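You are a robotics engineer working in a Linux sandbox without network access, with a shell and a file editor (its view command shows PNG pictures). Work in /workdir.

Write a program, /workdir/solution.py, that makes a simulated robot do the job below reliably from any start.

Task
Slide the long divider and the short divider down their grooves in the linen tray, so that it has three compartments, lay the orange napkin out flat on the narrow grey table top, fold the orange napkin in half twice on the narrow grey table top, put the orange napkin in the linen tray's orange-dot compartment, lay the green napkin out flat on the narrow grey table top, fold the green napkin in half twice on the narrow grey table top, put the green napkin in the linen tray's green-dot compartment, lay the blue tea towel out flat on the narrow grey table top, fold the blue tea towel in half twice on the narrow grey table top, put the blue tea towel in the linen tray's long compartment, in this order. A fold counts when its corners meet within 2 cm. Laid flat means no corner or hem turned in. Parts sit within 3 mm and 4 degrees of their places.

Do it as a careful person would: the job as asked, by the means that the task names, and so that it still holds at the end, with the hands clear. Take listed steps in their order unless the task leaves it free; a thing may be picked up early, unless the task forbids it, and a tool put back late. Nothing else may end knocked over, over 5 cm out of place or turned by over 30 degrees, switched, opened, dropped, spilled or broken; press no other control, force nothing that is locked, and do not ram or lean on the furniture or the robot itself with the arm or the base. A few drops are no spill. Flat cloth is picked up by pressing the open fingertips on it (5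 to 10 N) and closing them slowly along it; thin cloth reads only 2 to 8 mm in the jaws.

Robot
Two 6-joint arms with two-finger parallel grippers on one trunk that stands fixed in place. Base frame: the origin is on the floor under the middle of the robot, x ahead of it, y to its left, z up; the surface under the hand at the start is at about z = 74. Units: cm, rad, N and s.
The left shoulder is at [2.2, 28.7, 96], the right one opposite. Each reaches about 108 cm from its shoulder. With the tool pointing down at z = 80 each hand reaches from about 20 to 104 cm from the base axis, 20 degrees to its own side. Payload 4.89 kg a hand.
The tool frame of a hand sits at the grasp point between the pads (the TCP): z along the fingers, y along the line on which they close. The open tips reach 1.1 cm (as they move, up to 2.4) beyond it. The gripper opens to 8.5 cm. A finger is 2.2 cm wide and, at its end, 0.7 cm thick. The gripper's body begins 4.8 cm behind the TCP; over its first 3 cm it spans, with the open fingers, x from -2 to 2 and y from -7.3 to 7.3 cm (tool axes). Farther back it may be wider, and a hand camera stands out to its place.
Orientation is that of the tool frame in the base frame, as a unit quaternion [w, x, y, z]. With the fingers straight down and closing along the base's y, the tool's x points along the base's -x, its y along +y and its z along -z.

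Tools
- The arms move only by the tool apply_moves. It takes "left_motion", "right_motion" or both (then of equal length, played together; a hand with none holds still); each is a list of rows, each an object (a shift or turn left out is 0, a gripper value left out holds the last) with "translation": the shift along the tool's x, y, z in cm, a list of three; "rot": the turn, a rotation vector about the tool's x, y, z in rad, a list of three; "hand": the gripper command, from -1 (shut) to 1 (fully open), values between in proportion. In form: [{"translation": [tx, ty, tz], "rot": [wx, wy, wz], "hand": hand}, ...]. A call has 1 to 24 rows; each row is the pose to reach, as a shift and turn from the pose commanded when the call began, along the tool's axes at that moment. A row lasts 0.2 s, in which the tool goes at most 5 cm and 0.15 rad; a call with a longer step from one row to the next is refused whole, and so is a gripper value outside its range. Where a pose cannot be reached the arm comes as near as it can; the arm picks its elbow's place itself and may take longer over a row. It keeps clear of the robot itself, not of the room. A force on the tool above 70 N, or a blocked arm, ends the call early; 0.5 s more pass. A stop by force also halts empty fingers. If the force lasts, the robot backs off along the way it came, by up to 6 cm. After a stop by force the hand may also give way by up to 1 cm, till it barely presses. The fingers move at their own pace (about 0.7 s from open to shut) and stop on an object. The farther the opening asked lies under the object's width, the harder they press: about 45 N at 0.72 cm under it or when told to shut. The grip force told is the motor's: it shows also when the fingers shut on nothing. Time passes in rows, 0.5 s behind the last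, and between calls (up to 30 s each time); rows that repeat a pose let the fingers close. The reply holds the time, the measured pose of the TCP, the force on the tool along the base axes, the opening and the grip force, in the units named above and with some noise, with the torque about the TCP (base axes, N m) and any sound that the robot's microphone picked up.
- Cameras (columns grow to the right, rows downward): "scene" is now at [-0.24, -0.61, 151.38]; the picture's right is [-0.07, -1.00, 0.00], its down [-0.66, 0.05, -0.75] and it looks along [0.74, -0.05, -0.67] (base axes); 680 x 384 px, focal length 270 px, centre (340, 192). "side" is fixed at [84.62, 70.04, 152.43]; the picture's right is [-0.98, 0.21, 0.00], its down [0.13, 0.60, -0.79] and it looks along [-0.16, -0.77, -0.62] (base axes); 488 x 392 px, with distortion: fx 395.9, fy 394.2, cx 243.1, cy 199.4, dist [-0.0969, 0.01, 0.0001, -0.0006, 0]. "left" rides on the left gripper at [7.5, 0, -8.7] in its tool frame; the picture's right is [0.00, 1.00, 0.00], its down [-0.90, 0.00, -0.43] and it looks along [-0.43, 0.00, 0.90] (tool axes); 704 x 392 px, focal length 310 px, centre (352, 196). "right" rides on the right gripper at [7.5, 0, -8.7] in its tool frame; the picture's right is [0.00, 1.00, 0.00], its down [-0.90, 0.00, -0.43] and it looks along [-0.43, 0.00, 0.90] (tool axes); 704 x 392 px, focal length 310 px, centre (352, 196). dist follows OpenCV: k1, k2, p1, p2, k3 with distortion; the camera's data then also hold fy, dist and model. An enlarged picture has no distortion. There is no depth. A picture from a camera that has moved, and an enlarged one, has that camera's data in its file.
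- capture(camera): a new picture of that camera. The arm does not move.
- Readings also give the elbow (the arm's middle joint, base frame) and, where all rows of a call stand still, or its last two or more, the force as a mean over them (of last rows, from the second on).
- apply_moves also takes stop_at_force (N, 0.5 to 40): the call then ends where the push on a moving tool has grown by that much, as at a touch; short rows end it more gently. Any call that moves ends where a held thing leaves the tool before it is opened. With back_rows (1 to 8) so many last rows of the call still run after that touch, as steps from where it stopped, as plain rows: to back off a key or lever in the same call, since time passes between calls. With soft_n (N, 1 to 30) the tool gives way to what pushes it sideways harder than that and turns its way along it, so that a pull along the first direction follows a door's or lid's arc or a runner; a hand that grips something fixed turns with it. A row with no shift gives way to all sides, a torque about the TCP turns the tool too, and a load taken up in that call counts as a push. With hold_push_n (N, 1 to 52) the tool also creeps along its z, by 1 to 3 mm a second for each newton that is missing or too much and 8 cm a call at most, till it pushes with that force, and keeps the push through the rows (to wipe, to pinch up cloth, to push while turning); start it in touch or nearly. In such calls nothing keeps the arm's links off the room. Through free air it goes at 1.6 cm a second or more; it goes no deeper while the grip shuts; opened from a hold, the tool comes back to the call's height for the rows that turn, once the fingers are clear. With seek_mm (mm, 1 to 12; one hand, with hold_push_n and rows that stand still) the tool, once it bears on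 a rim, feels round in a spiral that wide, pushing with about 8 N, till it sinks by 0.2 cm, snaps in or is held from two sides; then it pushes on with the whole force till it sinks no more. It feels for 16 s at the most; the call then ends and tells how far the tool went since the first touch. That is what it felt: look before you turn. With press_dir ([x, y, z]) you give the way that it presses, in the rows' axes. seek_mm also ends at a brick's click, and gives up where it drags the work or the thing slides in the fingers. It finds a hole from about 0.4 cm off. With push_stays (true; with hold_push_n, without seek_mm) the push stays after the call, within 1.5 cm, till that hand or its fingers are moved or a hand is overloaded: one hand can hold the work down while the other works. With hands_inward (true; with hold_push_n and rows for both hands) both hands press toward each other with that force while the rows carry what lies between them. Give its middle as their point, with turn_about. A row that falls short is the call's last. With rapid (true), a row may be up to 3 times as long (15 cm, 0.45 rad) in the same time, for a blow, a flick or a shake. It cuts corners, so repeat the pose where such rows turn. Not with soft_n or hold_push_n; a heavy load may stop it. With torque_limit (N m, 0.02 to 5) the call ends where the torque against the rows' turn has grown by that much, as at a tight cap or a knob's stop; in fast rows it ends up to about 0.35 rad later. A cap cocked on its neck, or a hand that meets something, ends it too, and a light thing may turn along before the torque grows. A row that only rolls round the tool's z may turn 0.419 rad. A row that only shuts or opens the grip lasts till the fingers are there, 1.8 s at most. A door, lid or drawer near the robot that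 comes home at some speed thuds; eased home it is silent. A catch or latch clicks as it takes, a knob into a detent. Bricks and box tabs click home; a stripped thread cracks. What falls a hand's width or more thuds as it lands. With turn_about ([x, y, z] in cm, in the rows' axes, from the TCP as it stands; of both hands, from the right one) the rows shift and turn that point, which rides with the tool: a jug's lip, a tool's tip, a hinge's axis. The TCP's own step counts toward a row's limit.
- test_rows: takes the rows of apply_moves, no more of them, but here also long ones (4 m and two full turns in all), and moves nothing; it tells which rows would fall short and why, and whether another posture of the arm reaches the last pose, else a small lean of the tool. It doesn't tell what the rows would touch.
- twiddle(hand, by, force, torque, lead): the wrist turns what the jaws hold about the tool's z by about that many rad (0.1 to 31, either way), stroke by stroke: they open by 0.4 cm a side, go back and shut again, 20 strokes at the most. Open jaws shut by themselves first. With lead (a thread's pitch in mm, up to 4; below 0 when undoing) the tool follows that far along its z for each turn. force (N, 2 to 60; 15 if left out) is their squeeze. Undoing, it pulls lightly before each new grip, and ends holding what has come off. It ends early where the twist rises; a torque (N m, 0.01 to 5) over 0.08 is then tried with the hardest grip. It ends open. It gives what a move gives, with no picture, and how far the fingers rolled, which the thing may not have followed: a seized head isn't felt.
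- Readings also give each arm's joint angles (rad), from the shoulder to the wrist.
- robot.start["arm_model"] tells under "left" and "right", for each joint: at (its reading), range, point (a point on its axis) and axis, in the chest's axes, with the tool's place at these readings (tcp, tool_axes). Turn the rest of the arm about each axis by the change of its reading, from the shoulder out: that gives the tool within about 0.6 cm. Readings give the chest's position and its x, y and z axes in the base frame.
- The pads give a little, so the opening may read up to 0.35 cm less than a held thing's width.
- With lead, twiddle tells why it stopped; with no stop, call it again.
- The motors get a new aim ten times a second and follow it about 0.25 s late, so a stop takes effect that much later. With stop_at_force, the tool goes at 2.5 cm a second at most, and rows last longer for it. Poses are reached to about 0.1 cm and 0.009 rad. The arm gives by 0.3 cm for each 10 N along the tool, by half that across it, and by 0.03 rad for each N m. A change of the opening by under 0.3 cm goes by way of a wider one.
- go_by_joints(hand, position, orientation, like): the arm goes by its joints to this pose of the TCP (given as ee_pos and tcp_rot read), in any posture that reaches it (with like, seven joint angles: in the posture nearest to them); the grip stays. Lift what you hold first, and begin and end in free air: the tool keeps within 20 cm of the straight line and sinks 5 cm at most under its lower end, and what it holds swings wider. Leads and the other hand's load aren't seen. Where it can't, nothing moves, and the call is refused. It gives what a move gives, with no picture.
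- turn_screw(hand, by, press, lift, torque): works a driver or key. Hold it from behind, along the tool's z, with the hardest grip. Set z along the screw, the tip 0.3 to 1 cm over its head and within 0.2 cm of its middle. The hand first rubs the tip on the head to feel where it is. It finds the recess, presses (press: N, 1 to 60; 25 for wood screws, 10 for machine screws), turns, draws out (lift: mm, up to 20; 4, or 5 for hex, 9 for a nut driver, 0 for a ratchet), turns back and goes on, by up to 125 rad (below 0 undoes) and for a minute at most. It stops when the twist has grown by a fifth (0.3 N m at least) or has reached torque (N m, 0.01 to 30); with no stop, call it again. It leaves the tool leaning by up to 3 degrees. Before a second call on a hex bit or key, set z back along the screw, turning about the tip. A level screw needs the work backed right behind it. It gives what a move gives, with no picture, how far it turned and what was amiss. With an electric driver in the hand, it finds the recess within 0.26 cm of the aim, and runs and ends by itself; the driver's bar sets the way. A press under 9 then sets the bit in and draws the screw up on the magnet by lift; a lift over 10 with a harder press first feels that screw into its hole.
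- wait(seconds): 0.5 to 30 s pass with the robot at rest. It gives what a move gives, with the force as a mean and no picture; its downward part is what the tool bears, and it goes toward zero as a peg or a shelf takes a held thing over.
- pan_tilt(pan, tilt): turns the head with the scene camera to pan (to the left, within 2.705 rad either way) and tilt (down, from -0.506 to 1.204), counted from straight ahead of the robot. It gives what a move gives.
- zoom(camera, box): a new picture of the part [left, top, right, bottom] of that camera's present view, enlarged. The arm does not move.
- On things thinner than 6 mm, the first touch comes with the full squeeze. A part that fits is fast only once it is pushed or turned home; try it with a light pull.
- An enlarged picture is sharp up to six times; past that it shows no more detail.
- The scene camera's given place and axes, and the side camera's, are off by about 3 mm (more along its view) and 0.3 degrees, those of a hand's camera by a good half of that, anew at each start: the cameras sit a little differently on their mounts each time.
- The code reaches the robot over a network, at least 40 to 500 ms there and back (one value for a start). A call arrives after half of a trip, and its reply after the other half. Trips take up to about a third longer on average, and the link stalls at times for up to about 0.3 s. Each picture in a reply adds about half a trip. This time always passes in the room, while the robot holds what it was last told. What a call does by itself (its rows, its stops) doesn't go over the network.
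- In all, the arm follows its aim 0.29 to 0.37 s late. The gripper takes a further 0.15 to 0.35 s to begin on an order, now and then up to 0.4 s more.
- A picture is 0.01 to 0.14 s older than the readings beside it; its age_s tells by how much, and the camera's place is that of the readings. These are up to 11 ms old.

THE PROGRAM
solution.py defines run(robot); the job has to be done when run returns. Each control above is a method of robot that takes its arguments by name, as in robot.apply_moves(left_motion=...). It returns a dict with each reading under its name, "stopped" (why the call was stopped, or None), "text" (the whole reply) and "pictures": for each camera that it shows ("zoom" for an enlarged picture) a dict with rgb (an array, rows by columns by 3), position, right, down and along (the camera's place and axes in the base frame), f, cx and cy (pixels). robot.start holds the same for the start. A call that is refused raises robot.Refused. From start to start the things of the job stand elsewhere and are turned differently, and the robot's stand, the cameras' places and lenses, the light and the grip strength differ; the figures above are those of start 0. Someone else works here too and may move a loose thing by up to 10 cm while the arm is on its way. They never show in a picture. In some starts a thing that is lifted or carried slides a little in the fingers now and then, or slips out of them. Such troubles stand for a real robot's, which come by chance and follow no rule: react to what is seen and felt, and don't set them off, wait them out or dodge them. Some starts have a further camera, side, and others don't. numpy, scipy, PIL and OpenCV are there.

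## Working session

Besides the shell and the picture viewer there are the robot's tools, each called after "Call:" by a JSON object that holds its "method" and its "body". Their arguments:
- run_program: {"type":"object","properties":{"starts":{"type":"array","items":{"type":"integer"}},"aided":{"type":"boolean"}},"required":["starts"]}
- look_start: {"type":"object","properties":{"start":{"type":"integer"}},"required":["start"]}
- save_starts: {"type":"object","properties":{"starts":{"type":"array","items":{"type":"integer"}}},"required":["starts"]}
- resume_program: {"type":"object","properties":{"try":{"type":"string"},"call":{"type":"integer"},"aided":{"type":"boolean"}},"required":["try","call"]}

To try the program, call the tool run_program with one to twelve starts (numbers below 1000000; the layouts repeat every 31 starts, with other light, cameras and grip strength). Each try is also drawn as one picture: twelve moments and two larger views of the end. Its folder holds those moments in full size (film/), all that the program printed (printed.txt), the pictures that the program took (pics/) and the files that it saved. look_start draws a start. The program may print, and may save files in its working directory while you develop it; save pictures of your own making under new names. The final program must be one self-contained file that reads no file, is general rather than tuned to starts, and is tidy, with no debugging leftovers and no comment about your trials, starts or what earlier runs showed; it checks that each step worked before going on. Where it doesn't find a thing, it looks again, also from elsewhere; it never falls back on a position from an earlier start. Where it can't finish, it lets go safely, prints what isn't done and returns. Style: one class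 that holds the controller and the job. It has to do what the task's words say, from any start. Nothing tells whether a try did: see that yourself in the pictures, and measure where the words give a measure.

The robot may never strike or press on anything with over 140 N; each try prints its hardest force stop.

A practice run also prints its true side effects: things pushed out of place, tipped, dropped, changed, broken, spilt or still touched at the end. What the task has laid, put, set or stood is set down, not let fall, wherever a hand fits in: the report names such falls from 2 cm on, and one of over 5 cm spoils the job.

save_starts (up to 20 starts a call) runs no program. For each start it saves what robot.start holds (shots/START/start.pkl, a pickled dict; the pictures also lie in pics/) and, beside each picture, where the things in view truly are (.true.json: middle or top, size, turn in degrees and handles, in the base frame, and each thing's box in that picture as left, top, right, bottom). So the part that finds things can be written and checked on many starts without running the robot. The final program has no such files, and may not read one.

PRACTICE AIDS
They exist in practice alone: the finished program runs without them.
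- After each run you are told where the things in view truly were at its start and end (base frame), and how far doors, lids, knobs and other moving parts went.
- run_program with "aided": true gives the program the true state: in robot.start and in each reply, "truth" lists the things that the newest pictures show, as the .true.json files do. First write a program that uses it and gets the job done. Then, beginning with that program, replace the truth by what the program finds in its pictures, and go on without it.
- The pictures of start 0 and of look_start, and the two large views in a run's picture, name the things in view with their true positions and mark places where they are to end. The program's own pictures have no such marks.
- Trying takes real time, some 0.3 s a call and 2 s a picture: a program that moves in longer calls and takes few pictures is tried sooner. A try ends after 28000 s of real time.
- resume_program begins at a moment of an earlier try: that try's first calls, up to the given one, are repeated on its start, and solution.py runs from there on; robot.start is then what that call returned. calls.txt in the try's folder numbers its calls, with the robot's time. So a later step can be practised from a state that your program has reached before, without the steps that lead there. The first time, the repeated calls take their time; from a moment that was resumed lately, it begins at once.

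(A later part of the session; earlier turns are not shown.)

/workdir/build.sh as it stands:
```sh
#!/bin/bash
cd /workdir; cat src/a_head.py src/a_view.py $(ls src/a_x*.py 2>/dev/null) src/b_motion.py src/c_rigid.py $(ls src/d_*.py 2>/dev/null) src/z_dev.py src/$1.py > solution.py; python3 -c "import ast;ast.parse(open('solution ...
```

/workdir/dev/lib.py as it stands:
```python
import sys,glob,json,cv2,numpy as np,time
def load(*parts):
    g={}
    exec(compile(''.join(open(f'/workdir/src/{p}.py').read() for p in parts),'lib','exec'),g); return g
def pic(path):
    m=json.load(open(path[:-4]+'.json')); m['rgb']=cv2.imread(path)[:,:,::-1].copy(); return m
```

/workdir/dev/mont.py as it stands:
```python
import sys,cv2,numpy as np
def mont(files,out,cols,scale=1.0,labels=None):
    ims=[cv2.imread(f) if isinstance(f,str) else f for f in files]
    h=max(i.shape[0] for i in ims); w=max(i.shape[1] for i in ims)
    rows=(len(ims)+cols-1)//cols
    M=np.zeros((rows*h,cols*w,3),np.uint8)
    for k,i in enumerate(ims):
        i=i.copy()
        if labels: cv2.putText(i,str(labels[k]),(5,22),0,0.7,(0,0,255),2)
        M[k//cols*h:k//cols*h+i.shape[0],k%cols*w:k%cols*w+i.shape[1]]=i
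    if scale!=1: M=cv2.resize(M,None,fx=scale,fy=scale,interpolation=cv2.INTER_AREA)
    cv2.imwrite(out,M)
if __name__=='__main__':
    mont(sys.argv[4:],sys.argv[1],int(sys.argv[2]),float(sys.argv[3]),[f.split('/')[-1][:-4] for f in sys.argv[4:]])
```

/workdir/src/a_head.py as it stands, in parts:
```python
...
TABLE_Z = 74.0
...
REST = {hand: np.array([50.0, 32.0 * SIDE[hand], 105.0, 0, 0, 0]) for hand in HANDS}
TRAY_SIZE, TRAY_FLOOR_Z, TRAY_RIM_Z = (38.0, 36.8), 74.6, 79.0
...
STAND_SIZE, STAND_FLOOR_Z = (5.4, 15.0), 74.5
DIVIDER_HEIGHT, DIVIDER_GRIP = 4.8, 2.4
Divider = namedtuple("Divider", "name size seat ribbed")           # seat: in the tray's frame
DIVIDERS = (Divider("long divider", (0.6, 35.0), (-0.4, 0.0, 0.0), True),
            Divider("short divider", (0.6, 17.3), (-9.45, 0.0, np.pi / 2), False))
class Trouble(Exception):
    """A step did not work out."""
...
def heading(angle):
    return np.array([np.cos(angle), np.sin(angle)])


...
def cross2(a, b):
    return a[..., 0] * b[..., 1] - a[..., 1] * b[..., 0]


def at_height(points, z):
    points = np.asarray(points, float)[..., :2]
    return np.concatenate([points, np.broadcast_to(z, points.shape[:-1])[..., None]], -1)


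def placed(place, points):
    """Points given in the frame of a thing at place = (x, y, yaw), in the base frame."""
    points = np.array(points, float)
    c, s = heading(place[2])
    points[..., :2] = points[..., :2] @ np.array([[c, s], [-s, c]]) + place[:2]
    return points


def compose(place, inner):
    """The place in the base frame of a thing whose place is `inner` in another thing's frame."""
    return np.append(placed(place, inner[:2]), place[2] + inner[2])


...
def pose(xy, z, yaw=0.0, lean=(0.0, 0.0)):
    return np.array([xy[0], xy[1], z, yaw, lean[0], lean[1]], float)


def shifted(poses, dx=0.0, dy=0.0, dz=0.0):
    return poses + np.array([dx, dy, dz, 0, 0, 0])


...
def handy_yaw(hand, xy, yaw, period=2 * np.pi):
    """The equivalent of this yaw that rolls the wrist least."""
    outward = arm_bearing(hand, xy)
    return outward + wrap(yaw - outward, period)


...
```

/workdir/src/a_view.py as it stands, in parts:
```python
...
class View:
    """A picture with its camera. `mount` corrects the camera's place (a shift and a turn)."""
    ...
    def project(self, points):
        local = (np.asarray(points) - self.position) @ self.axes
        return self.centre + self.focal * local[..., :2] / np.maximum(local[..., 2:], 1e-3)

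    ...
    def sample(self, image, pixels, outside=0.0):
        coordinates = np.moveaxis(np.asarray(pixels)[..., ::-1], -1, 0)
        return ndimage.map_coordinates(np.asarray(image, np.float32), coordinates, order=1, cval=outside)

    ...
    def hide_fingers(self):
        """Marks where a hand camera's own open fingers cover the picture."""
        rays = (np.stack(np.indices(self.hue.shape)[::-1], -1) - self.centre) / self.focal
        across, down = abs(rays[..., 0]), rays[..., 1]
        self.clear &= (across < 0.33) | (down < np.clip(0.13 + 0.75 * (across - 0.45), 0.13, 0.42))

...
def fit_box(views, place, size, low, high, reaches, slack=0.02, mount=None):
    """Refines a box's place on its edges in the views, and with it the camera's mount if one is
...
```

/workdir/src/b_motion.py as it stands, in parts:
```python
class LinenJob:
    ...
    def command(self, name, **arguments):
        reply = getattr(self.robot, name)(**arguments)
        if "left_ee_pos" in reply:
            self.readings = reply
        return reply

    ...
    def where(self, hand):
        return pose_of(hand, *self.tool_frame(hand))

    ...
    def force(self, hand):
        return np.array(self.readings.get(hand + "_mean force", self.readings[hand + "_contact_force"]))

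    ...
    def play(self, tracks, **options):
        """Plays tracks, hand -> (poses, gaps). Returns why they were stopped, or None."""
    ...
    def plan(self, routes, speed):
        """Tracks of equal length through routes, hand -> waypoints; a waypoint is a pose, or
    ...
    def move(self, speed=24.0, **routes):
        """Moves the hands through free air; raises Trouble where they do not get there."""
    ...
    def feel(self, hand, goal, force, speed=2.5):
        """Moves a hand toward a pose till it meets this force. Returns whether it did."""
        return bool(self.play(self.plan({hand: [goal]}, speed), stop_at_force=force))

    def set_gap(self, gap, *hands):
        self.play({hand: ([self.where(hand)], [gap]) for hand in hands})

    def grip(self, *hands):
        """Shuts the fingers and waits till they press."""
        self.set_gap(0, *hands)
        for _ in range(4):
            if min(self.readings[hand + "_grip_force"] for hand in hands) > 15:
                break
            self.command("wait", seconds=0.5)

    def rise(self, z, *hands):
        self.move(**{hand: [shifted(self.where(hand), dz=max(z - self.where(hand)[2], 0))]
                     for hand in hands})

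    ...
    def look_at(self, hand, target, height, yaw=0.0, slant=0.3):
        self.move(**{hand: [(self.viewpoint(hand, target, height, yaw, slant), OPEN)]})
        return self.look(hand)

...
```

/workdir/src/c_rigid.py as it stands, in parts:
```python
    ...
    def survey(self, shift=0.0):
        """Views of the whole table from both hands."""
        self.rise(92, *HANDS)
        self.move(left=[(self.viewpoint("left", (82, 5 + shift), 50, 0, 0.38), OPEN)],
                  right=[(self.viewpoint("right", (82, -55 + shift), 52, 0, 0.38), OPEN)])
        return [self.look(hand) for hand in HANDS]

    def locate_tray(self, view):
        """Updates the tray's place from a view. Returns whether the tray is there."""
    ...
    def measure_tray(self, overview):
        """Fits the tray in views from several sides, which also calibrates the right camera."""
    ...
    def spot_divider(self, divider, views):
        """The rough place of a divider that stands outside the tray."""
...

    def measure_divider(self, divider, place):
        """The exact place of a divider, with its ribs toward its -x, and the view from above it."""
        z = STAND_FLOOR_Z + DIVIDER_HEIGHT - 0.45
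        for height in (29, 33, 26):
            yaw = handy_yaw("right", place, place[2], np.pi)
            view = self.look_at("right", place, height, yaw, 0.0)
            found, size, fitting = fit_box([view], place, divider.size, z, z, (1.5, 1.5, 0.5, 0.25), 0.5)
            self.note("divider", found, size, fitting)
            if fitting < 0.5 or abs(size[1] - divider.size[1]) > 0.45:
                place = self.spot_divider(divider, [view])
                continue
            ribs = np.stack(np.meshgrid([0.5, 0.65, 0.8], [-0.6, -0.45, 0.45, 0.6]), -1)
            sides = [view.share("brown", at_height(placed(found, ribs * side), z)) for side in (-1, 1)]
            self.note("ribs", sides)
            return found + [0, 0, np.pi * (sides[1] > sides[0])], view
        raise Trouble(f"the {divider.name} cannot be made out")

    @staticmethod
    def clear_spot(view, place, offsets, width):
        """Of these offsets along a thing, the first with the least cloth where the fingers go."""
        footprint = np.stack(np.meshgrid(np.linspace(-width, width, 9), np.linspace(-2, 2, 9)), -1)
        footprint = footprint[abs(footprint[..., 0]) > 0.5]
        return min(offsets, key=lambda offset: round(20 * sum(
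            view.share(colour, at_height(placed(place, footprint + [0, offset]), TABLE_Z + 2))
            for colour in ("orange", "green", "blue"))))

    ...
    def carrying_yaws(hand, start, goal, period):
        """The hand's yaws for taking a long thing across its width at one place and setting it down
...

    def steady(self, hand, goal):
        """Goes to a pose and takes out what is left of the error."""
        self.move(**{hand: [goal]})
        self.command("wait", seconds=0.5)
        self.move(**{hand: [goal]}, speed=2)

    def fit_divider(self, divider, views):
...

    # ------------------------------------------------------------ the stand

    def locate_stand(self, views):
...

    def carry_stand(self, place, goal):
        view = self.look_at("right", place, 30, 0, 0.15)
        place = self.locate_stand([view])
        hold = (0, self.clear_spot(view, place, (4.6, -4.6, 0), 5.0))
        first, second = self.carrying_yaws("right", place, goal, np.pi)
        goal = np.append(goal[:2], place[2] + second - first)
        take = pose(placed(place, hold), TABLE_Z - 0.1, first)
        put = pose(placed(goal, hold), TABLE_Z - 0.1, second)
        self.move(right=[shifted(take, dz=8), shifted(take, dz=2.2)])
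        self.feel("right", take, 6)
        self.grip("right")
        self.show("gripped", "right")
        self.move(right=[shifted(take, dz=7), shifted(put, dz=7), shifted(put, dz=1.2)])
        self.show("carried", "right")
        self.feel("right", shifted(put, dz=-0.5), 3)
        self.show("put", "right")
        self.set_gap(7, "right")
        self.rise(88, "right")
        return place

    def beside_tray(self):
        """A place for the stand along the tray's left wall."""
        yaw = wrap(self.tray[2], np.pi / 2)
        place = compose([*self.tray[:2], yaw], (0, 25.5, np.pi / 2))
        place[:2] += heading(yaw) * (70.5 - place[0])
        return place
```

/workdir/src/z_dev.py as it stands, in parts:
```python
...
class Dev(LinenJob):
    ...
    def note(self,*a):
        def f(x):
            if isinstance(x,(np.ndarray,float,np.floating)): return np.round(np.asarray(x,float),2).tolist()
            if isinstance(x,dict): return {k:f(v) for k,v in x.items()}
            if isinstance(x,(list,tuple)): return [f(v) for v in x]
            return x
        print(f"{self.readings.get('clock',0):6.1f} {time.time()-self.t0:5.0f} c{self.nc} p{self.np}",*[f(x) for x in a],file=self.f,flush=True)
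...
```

```bash
cd /workdir; cut -c1-210 runs/007_start0/log.txt; for k in 1 2 3 4 5 6 7 8 9 11 24; do echo == $k; grep -E " (in|home|ribs|err) |STOP|SOUND|Trouble" runs/007_start$k/log.txt | cut -c1-7,21-170 | head -4; done
```

```text
  15.6    20 c9 p4 tray [81.72, -56.99, 4.73] 0.81 [-0.01, 0.25, -0.06] [0.31, -0.05, 0.13]
  15.6    22 c9 p4 spot [67.0, -14.25, 0.02] 0.94
  20.7    28 c11 p5 divider [67.03, -13.73, 0.02] [0.59, 35.08] 1.0
  20.7    28 c11 p5 ribs [1.0, 0.0]
  30.1    41 c16 p6 gripped right [67.05, -11.22, 76.9, 1.59, -0.0, 0.01] F [-0.23, 0.21, -0.12] gap 0.61 gf 44.2
  36.3    53 c20 p7 err [-0.25, 0.94, -0.6, 0.25, 0.33, 0.68]
  36.3    53 c20 p7 above right [84.08, -56.45, 82.14, 0.02, 0.0, 0.0] F [0.5, 0.8, -0.7] gap 0.61 gf 43.3
  38.0    55 c21 p7 in True [-0.02, -0.02, 3.79, 0.0, 0.0, 0.0] [-0.3, -0.4, -0.9] [0.0, -0.04, -0.03]
  40.1    58 c22 p7 home True [0.1, 0.02, 1.66, -0.0, -0.01, -0.0] [-0.2, 0.1, 0.9] [0.03, -0.14, 0.06]
  45.0    66 c26 p8 tray True [81.68, -57.0, 4.73]
  45.0    66 c26 p8 TRUTH [[[81.7, -57.0, 76.5], -89.0, 0], [[81.6, -56.3, 79.0], -89.0, 7]]
  45.0    67 c26 p8 spot [67.0, -18.75, 0.02] 0.96
  48.8    72 c28 p9 divider [66.21, -18.77, 0.01] [0.0, 17.3] 0.5
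  48.8    72 c28 p9 ribs [0.0, 0.0]
  57.4    83 c33 p10 gripped right [66.18, -18.82, 76.87, 1.58, -0.0, 0.01] F [0.13, -0.06, -0.1] gap 0.01 gf 36.1
  65.8    96 c37 p11 err [0.22, -0.18, -0.4, -0.26, -0.48, -0.0]
  65.8    96 c37 p11 above right [81.52, -47.57, 82.16, -1.55, -0.0, -0.0] F [-0.8, -0.3, -0.4] gap 0.01 gf 36.5
  68.7   100 c38 p11 in False [-0.07, -0.04, 0.6, 0.01, 0.0, -0.0] [0.1, 0.4, 0.1] [-0.02, 0.02, 0.02]
  70.3   102 c39 p11 home False [0.06, 0.04, -1.03, -0.0, 0.0, -0.0] [-1.1, 0.0, 0.5] [-0.01, -0.01, 0.01]
  76.4   111 c43 p12 tray True [81.68, -56.98, 4.73]
  76.4   111 c43 p12 TRUTH [[[81.7, -57.0, 76.5], -89.0, 0], [[70.4, -13.7, 76.9], 1.0, 0]]
  85.1   123 c48 p14 stand [68.25, -14.0, 0.08] 0.79
  88.7   128 c50 p15 stand [68.25, -13.75, 0.08] 0.74
  97.3   138 c53 p15 gripped right [67.95, -9.07, 73.95, 1.65, -0.0, 0.01] F [0.04, -0.1, 0.26] gap 5.39 gf 45.0
 101.4   145 c54 p15 carried right [75.05, -31.59, 74.99, 0.02, 0.0, -0.0] F [-0.5, -0.2, -0.7] gap 5.39 gf 44.6
 103.1   148 c55 p15 put right [75.22, -31.57, 73.94, 0.02, 0.0, 0.0] F [-0.3, -0.1, 0.8] gap 5.39 gf 44.9
 106.0   151 c57 p15 TRUTH [68.25, -13.75, 0.08] {'name': 'divider stand', 'centre': [70.3, -31.6, 74.8], 'size': [5.4, 15.0, 1.7], 'yaw': -90.0, 'tilt': 0, 'foot_top_z': [74.0, 75.7]}
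 110.3   158 c61 p17 TRUTH [70.5, -31.68, 1.59] {'name': 'divider stand', 'centre': [70.3, -31.6, 74.8], 'size': [5.4, 15.0, 1.7], 'yaw': -90.0, 'tilt': 0, 'foot_top_z': [74.0, 75.7]}
== 1
  20.3 ribs [0.0, 0.9]
  34.8 err [-0.52, -0.3, 0.1, 0.33, -1.03, 0.29]
  36.4 in True [0.07, 0.12, 4.21, 0.0, -0.01, -0.0] [0.4, 0.3, -0.3] [-0.03, -0.03, 0.01]
  38.5 home True [-0.01, 0.08, 2.29, 0.0, 0.01, 0.0] [-3.1, -2.0, -0.2] [-0.06, -0.03, 0.1]
== 2
  23.7 ribs [0.84, 0.0]
  42.8 err [-1.64, -1.8, -2.2, 0.81, -0.34, 0.34]
  44.5 in True [-0.03, -0.29, 4.11, -0.01, -0.0, 0.0] [0.3, 0.5, -1.1] [0.02, 0.03, -0.08]
  46.4 home True [0.13, -0.34, 2.66, -0.01, 0.0, 0.0] [-0.4, 0.4, 1.3] [0.02, 0.16, -0.02]
== 3
  20.6 ribs [0.0, 0.82]
  35.6 err [0.07, 1.06, -0.2, 0.88, -0.34, 0.03]
  38.2 in True [-0.14, -0.03, 1.95, 0.0, -0.0, 0.0] [0.6, 0.2, -2.0] [0.03, 0.08, 0.11]
  40.2 home True [-0.05, -0.05, -0.02, -0.0, 0.0, 0.0] [1.4, -0.4, 0.2] [-0.02, -0.06, 0.17]
== 4
  20.5 ribs [0.59, 0.95]
  36.0 err [-1.1, 0.89, 0.2, -0.69, 1.36, 0.69]
  37.8 in True [0.06, 0.04, 3.69, -0.0, 0.01, 0.0] [-1.6, -0.9, -0.3] [-0.02, 0.05, -0.02]
  40.5 home True [-0.02, 0.05, 0.17, -0.0, -0.01, 0.0] [0.6, 0.0, 0.5] [0.0, 0.08, -0.03]
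== 5
  20.8 ribs [1.0, 0.0]
  37.0 err [-1.09, 0.97, 0.9, -0.4, 0.34, -0.02]
  39.4 in True [0.05, 0.05, 2.39, 0.0, 0.0, -0.0] [-1.2, 0.0, -0.7] [0.01, 0.01, 0.15]
  41.9 home True [-0.0, 0.04, -0.07, -0.0, 0.0, 0.0] [-0.9, -1.0, -0.7] [-0.02, -0.29, 0.26]
== 6
  23.8 ribs [0.96, 0.0]
  42.8 err [0.49, -1.08, -0.1, 0.55, -0.06, -0.68]
  44.9 in True [0.16, -0.02, 3.95, 0.0, -0.0, -0.0] [1.3, 0.0, -0.4] [0.02, 0.02, -0.08]
  47.1 home True [0.1, -0.04, 2.49, 0.0, -0.0, -0.0] [-4.6, 1.4, 0.0] [0.05, -0.08, -0.07]
== 7
  23.3 ribs [0.14, 0.98]
  41.6 err [1.4, -0.1, 1.4, 0.14, 0.03, -1.02]
  44.8 in True [0.03, 0.06, 0.95, 0.0, 0.0, -0.0] [-0.5, 0.3, -1.1] [0.01, -0.04, 0.02]
  47.0 home True [0.01, 0.02, 0.13, -0.0, 0.01, 0.0] [0.2, 0.3, -0.2] [0.02, -0.09, 0.01]
== 8
  22.1 ribs [0.86, 0.02]
  40.9 err [0.66, -1.19, 0.9, -0.85, 0.34, 0.34]
  42.7 in True [0.03, -0.09, 4.15, -0.0, 0.0, 0.0] [-0.6, -0.2, -1.0] [0.0, -0.05, -0.05]
  45.3 home True [0.01, -0.03, 1.34, 0.0, -0.0, -0.01] [0.9, 0.9, 2.0] [0.05, 0.18, -0.06]
== 9
  21.6 ribs [0.0, 0.17]
  35.9 err [0.59, -0.73, 0.0, -0.48, 0.34, 0.34]
  37.1 in True [0.08, -0.13, 4.74, -0.0, 0.0, 0.0] [0.0, 0.0, -1.0] [0.02, -0.01, -0.03]
  39.4 home True [0.24, -0.1, 2.33, 0.0, 0.0, -0.01] [3.7, 0.3, 1.1] [-0.01, 0.01, 0.05]
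== 11
  19.6 ribs [0.0, 0.9]
  34.1 err [1.65, -0.9, -0.1, -0.87, 1.47, 0.4]
  35.9 in True [-0.01, -0.05, 3.6, 0.0, 0.0, 0.01] [0.7, 2.0, -1.3] [0.13, -0.03, 0.0]
  38.7 home True [0.04, -0.06, 0.33, 0.0, 0.0, 0.0] [-0.2, 1.0, -0.4] [0.1, -0.03, 0.03]
== 24
  22.8 ribs [0.99, 0.0]
  37.3 err [1.32, -0.14, -0.7, 0.3, 1.02, 0.68]
  38.9 in True [-0.03, 0.01, 3.88, 0.0, 0.0, 0.01] [0.4, -0.1, -0.8] [-0.03, 0.02, 0.02]
  40.6 home True [0.14, 0.05, 2.44, 0.0, 0.0, -0.0] [2.7, -0.9, -2.0] [-0.02, -0.14, 0.07]
```

```bash
cd /workdir && python3 dev/mont.py /tmp/m.png 2 1 runs/007_start0/p00[5678]*.png runs/007_start4/p005*.png runs/007_start9/p005*.png; sed -n 14,24p runs/007_start0/calls.txt | cut -c1-330
```

```text
14 26.2 s apply_moves
15 28.5 s apply_moves
16 30.1 s apply_moves
17 31.3 s apply_moves
18 34.7 s apply_moves
19 34.9 s capture
20 36.3 s apply_moves
21 38.0 s apply_moves
22 40.1 s apply_moves
23 41.5 s apply_moves
24 43.0 s apply_moves
```

View /tmp/m.png

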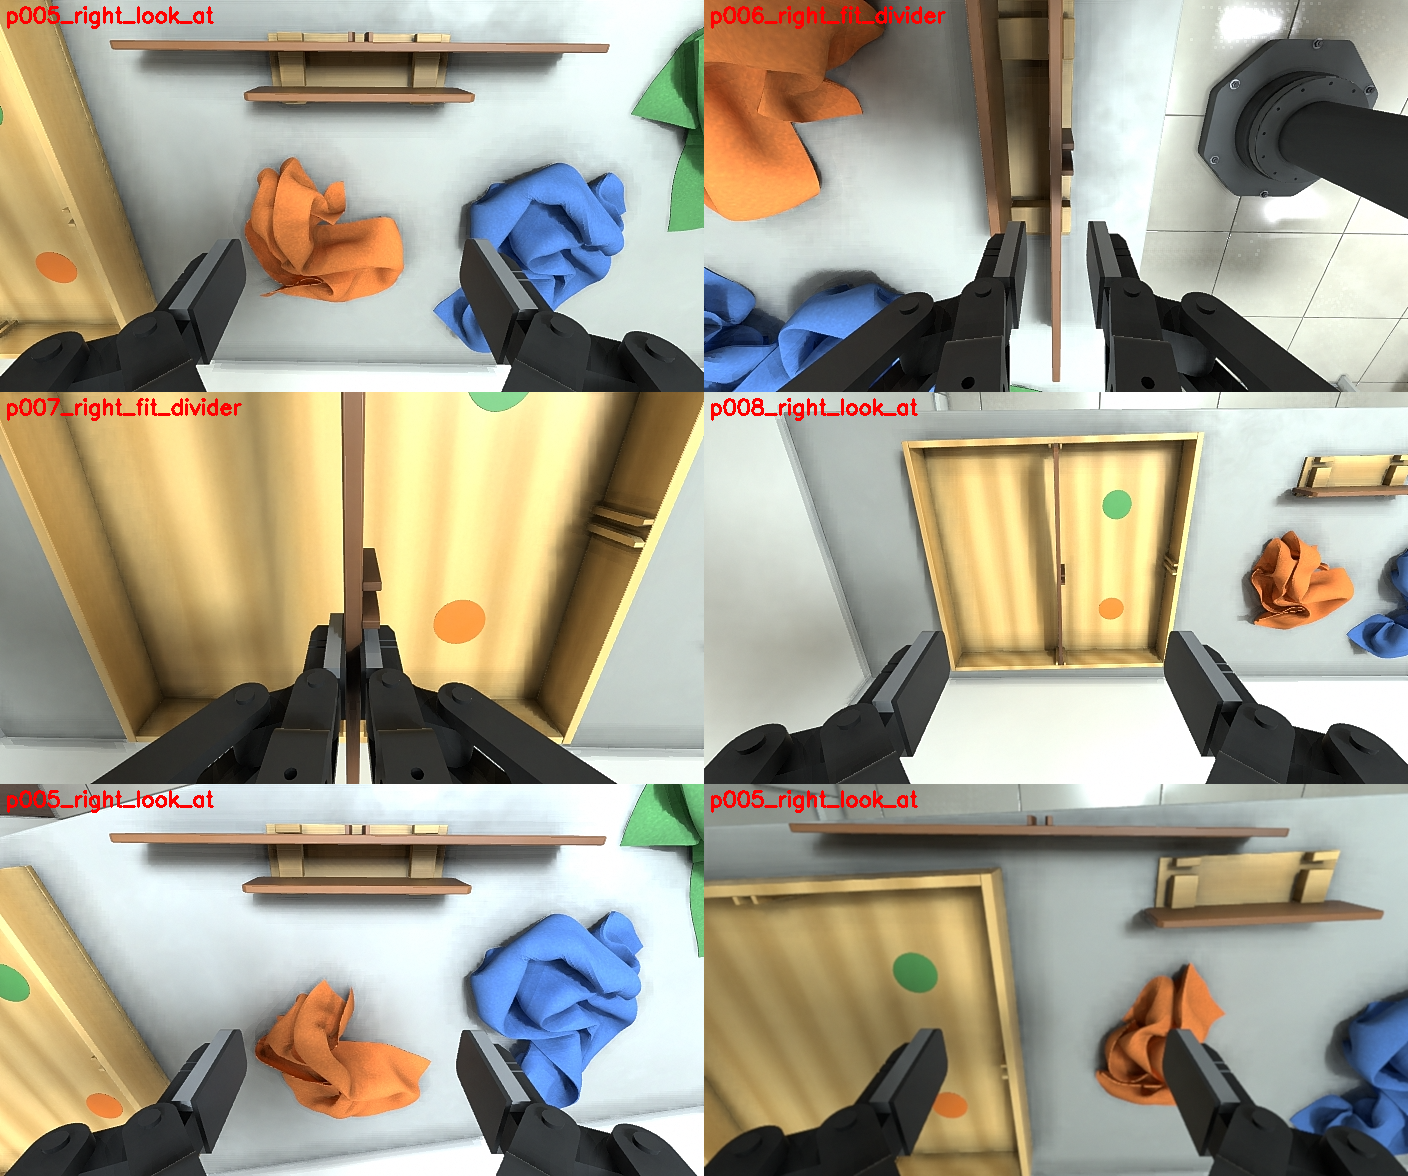

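```bash
cd /workdir && python3 dev/mont.py /tmp/m.png 2 1 runs/006_start0/p00[79]*.png runs/006_start8/p00[89]*.png runs/006_start8/p01[45]*.png
```

```text
(no output)
```

View /tmp/m.png

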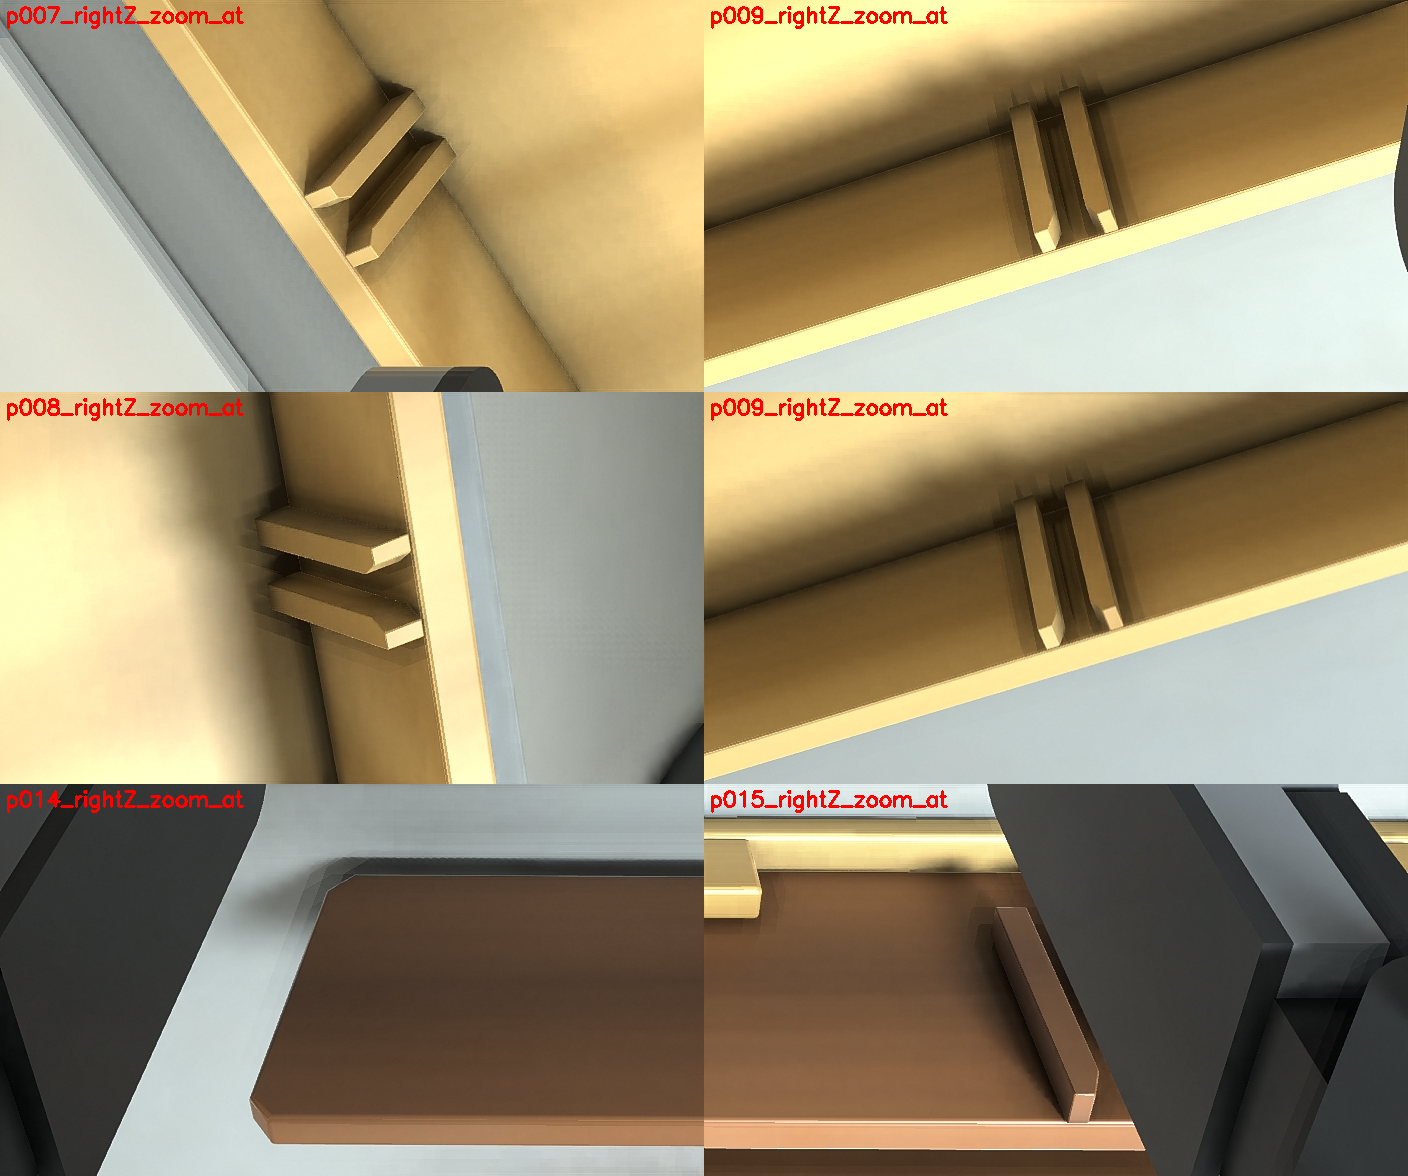

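```bash
cd /workdir && cat > dev/t_ribs.py <<'E'
from lib import *
globals().update(load('a_head','a_view'))
np.set_printoptions(precision=3,suppress=True,linewidth=200)
for f in sorted(glob.glob('/workdir/runs/007_start*/p005*.png')):
    m=pic(f); v=View(m,np.array(m['white'],np.float32),np.array(m['mount'])); v.hide_fingers()
    t=m['truth']['long divider']; p=np.array([*t['centre'][:2],np.radians(t['yaw'])]); z=78.85
    r,sz,fit=fit_box([v],p,(0.6,35),z,z,(1.5,1.5,0.5,0.25),0.5)
    top=v.position[2]-(v.position[2]-z)*35/sz[1]+0.45
    def red(side,ys):
        pts=np.stack(np.meshgrid(side*np.array([0.55,0.65,0.75]),np.outer([-1,1],ys).ravel()),-1)
        return v.sample(v.chroma[0],v.project(at_height(placed(r,pts),top))).mean()
    print(f.split('/')[-2],sz,round(top,2),[round(float(red(s,[0.5,0.6,0.7])-red(s,[1.4,1.7,2.0])),3) for s in (-1,1)])
E
cd dev; python3 t_ribs.py; cd ..;  python3 dev/mont.py /tmp/m.png 2 1 runs/007_start7/p0{09,10,11,12}*.png; tail -22 runs/007_start7/log.txt | cut -c1-170
```

```text
007_start0 [ 0.595 35.077] 79.35 [0.023, -0.001]
007_start1 [ 0.595 35.014] 79.31 [0.025, 0.001]
007_start11 [ 0.604 34.949] 79.26 [0.044, 0.001]
007_start2 [ 0.602 35.036] 79.32 [0.009, -0.0]
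007_start24 [ 0.604 34.932] 79.25 [0.025, 0.0]
007_start3 [ 0.583 35.016] 79.31 [0.005, 0.001]
007_start4 [ 0.607 35.093] 79.36 [0.022, -0.0]
007_start5 [ 0.589 34.966] 79.28 [0.009, 0.0]
007_start6 [ 0.596 35.048] 79.33 [0.006, 0.001]
007_start7 [ 0.607 35.04 ] 79.33 [0.012, -0.0]
007_start8 [ 0.595 35.056] 79.34 [0.002, -0.001]
007_start9 [ 0.596 34.29 ] 78.81 [0.105, 0.0]
  47.0    64 c22 p7 home True [0.01, 0.02, 0.13, -0.0, 0.01, 0.0] [0.2, 0.3, -0.2] [0.02, -0.09, 0.01]
  53.0    72 c26 p8 tray True [81.84, -59.85, 4.78]
  53.0    72 c26 p8 TRUTH [[[81.9, -59.8, 76.5], -86.0, 0], [[81.7, -59.2, 77.0], -86.0, 0]]
  53.0    73 c26 p8 spot [69.0, -18.75, 3.08] 0.9
  57.9    78 c28 p9 divider [68.07, -18.71, 6.21] [0.0, 17.3] 0.32
  57.9    79 c28 p9 spot [72.75, -10.75, 3.08] 0.93
  61.0    82 c30 p10 divider [73.2, -10.4, 3.07] [1.13, 17.14] 0.77
  61.0    82 c30 p10 ribs [0.06, 0.33]
  71.4    93 c35 p11 gripped right [73.33, -10.28, 76.96, 1.5, 0.0, 0.0] F [0.15, 0.06, -0.13] gap 0.61 gf 27.9
  81.1   124 c39 p12 err [-0.23, 0.14, -0.9, 0.23, 0.48, 0.02]
  81.1   124 c39 p12 above right [81.21, -50.41, 82.11, -1.5, 0.0, 0.0] F [0.2, -0.2, -0.4] gap 0.61 gf 27.9
  83.0   126 c40 p12 in True [-0.0, 0.04, 4.02, 0.0, 0.0, 0.0] [0.3, -0.7, 0.1] [-0.03, 0.0, -0.02]
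  85.4   131 c41 p12 home True [0.07, -0.18, 2.16, 0.0, 0.0, 0.0] [-0.9, -2.4, 0.0] [0.03, 0.04, 0.07]
  92.2   140 c45 p13 tray True [81.82, -59.87, 4.78]
  92.2   140 c45 p13 TRUTH [[[81.9, -59.8, 76.5], -86.0, 0], [[81.2, -50.4, 79.3], -176.0, 12]]
 101.3   148 c50 p15 stand [71.75, -10.25, 3.04] 0.93
 105.0   153 c52 p16 stand [71.5, -10.5, 3.04] 0.92
 114.8   161 c55 p16 gripped right [70.98, -15.13, 73.98, 1.47, 0.0, 0.0] F [0.05, -0.2, 1.55] gap 5.39 gf 28.8
 118.7   168 c56 p16 carried right [65.99, -35.28, 75.03, 0.07, 0.0, -0.0] F [-0.4, -1.0, -0.6] gap 5.39 gf 28.5
 120.7   176 c57 p16 put right [65.88, -35.34, 74.04, 0.06, 0.0, -0.0] F [-0.7, -0.3, 1.5] gap 5.39 gf 28.6
 124.2   181 c59 p16 TRUTH [71.5, -10.5, 3.04] {'name': 'divider stand', 'centre': [70.7, -35.1, 75.1], 'size': [5.4, 15.0, 1.7], 'yaw': -86.0, 'tilt': 2, 'foot_top_z': [
 129.3   189 c63 p18 TRUTH [70.52, -35.05, 1.64] {'name': 'divider stand', 'centre': [70.7, -35.1, 75.1], 'size': [5.4, 15.0, 1.7], 'yaw': -86.0, 'tilt': 2, 'foot_top_z':
```

View /tmp/m.png

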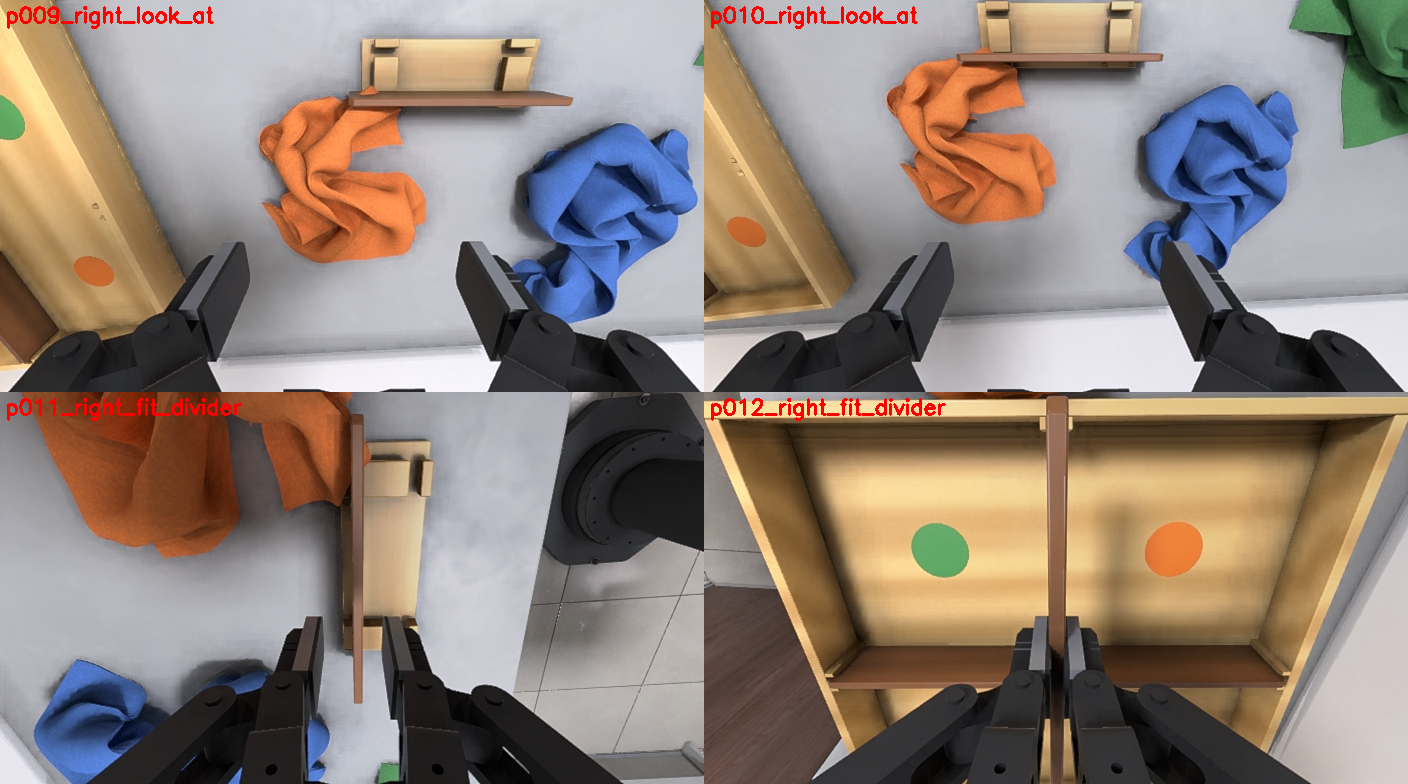

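```bash
cd /workdir && cat >> dev/t_ribs.py <<'E'
    line=lambda s: np.stack([np.full(21,0.65*s),np.linspace(-1.3,1.3,21)],-1)
    print('     ',[round(float(np.ptp(v.sample(v.value,v.project(at_height(placed(r,line(s)),top))))),3) for s in (-1,1)])
E
cd dev; python3 t_ribs.py | grep -v start | tr -d '\n'; cd ..;  python3 dev/mont.py /tmp/m.png 2 0.8 runs/007_start7/p0{16,17}*.png
```

```text
      [0.721, 0.014]      [0.579, 0.01]      [0.46, 0.007]      [0.463, 0.014]      [0.535, 0.011]      [0.508, 0.016]      [0.666, 0.01]      [0.464, 0.01]      [0.604, 0.012]      [0.529, 0.016]      [0.692, 0.017]      [0.287, 0.028]
```

View /tmp/m.png

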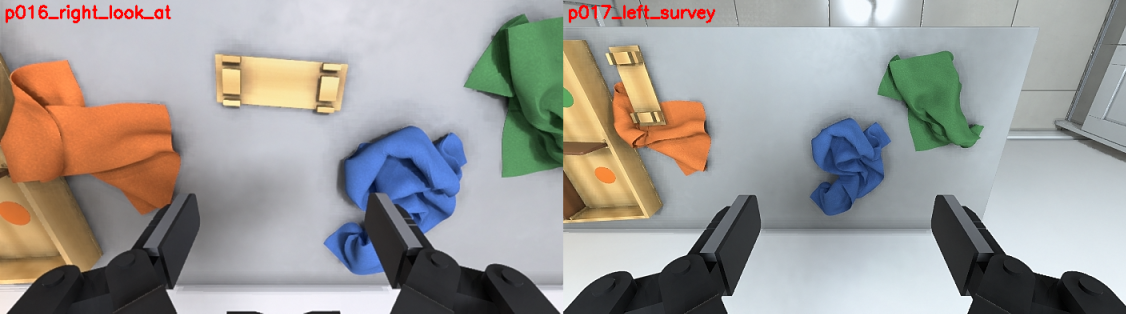

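```bash
cd /workdir && python3 - <<'E'
s=open('src/c_rigid.py').read()
i=s.index('    def measure_divider'); j=s.index('    @staticmethod\n    def clear_spot')
s=s[:i]+'''    def measure_divider(self, divider, place):
        """The exact place of a divider (with any ribs toward its -x), its top's height, and the view."""
        z = STAND_FLOOR_Z + DIVIDER_HEIGHT - DIVIDER_CHAMFER
        for height in (29, 33, 26):
            view = self.look_at("right", place, height, handy_yaw("right", place, place[2], np.pi), 0.0)
            found, size, fitting = fit_box([view], place, divider.size, z, z, (1.5, 1.5, 0.5, 0.25), 0.5)
            top = view.position[2] - (view.position[2] - z) * divider.size[1] / size[1] + DIVIDER_CHAMFER
            self.note("divider", found, size, fitting, top)
            foot = min((TABLE_Z, STAND_FLOOR_Z), key=lambda level: abs(level + DIVIDER_HEIGHT - top))
            if fitting < 0.5 or abs(foot + DIVIDER_HEIGHT - top) > 0.5 or size[0] < 0.3:
                place = self.spot_divider(divider, [view])
                continue
            lines = [at_height(placed(found, np.linspace([x, -1.3], [x, 1.3], 21)), top) for x in (-0.65, 0.65)]
            contrasts = [np.ptp(view.sample(view.value, view.project(line))) for line in lines]
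            return found + [0, 0, np.pi * np.argmax(contrasts)], foot + DIVIDER_HEIGHT, view
        raise Trouble(f"the {divider.name} cannot be made out")

'''+s[j:]
i=s.index('    def steady'); j=s.index('    # ------------------------------------------------------------ the stand')
s=s[:i]+'''    def fit_divider(self, divider, views, variant):
        place, top, view = self.measure_divider(divider, self.spot_divider(divider, views))
        offsets = (2.4, -2.4, 4, -4, 6, -6) if divider.ribbed else (0, 2, -2, 4, -4, 5.5, -5.5)
        hold = (0, self.clear_spot(view, place, offsets, 2.0))
        seat = compose(self.tray, divider.seat)
        first, second = self.carrying_yaws("right", place, seat, np.pi * (1 + divider.ribbed))
        seat[2] = place[2] + second - first
        take = pose(placed(place, hold), top - DIVIDER_GRIP, first)
        self.move(right=[(shifted(take, dz=6), 2.6), shifted(take, dz=3)])
        if self.feel("right", take, 6):
            raise Trouble(f"the fingers met the {divider.name}")
        self.set_gap(1.2, "right")
        held = self.where("right")
        self.grip("right")
        self.note("grip drift", 10 * (self.where("right") - held))
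        held = self.where("right")
        along = heading(place[2] + np.pi / 2)
        hold = (0, (held[:2] - place[:2]) @ along)
        pitch = held[4:] @ along
        self.move(right=[shifted(take, dz=2)], speed=6)
        along = heading(seat[2] + np.pi / 2)
        home = pose(placed(seat, hold), TRAY_FLOOR_Z + DIVIDER_HEIGHT + held[2] - top, second, pitch * along)
        self.move(right=[shifted(take, dz=11), shifted(home, dz=11), shifted(home, dz=6.5)])

        def err(tag, dz):
            e = self.where("right") - shifted(home, dz=dz)
            self.note(tag, "along/lat/z/yaw/pitch", 10 * np.array([e[:2] @ along, cross2(along, e[:2]), e[2], 17.5 * e[3], 17.5 * e[4:] @ along]),
                      "F", self.force("right"), "M", 100 * cross2(along, np.array(self.readings["right_moment"][:2])))
        err("arrive", 6.5)
        self.command("wait", seconds=0.5); err("wait", 6.5)
        self.command("wait", seconds=1); err("wait", 6.5)
        for _ in range(3):
            self.move(right=[shifted(home, dz=5.0)], speed=4); err("again", 5.0)
        self.command("wait", seconds=0.5); err("wait", 5.0)
        start = self.where("right")
        if variant == 0:
            t = np.arange(1, 25)
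            track = np.array([shifted(home, dz=dz) for dz in np.linspace(4.6, 3.3, 24)])
            size = 0.25 * np.minimum(1, np.minimum(t, 25 - t) / 3)
            track[:, :2] += (size * np.sin(t * 2 * np.pi / 6))[:, None] * along + (size * np.sin(t * 2 * np.pi / 4.4))[:, None] * heading(seat[2])
            stopped = self.play({"right": (track, [None] * 24)})
        elif variant == 1:
            stopped = self.play(self.plan({"right": [shifted(home, dz=3.3)]}, 0.6), soft_n=1)
        else:
            stopped = self.play(self.plan({"right": [shifted(home, dz=3.3)]}, 1.0))
        err("mouth", 3.3)
        self.command("wait", seconds=0.5); err("wait", 3.3)
        down = shifted(self.where("right"), dz=-2.7)
        if variant == 1:
            stopped = self.play(self.plan({"right": [down]}, 1.5), soft_n=1)
        else:
            self.feel("right", down, 8)
        err("in", 0.6)
        met = self.feel("right", shifted(self.where("right"), dz=-1.6), 12)
        err("home", 0)
        self.set_gap(2.6, "right")
        self.rise(90, "right")
        view = self.look_at("right", self.tray, 48, 0, 0.36)
        self.note("tray", self.locate_tray(view), self.tray)

'''+s[j:]
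i=s.index('    def beside_tray')
s=s[:i].rstrip()+'\n'
s=s.replace("def carry_stand(self, place, goal):","def carry_stand(self, place, goal, floor):").replace("put = pose(placed(goal, hold), TABLE_Z - 0.1, second)","put = pose(placed(goal, hold), floor - 0.1, second)").replace("shifted(take, dz=7), shifted(put, dz=7)","shifted(take, dz=9), shifted(put, dz=9)")
open('src/c_rigid.py','w').write(s)
s=open('src/a_head.py').read()
s=s.replace("DIVIDER_HEIGHT, DIVIDER_GRIP = 4.8, 2.4","DIVIDER_HEIGHT, DIVIDER_CHAMFER, DIVIDER_GRIP = 4.8, 0.45, 2.4")
open('src/a_head.py','w').write(s)
E
cat > src/e5.py <<'E'
def run(robot):
    b=Dev(robot)
    v=[0,1,2,6,7,8,9,24,3,4,5,11].index(b.layout)%3
    b.note('variant',v)
    try:
        views=b.survey()
        b.move(left=[REST['left']])
        b.measure_tray(views[1])
        for d in DIVIDERS:
            b.fit_divider(d,views,v)
            b.note('TRUTH',[(b.T[n]['centre'],b.T[n]['yaw'],b.T[n]['tilt']) for n in ('linen tray',d.name)])
            views=[b.look_at('right',(75,-20),45,0,0.25)]
        s=b.locate_stand(views)
        s=b.carry_stand(s,compose(b.tray,(8,0,0)),TRAY_FLOOR_Z)
        b.look_at('right',b.tray,48,0,0.36)
        b.note('TRUTH',compose(b.tray,(8,0,0)),b.T.get('divider stand'))
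    except Exception:
        b.note(traceback.format_exc())
E
./build.sh e5; python3 dev/fake.py 0; tail -8 /tmp/fake/log.txt
```

```text
0 ok 84.2
  84.2     3 c58 p10 stand [68.25, -14.0, 0.04] 0.49
  84.2     3 c58 p10 Traceback (most recent call last):
  File "/workdir/solution.py", line 770, in run
    s=b.locate_stand(views)
  File "/workdir/solution.py", line 689, in locate_stand
    raise Trouble("the stand is not in sight")
sol.Trouble: the stand is not in sight
```

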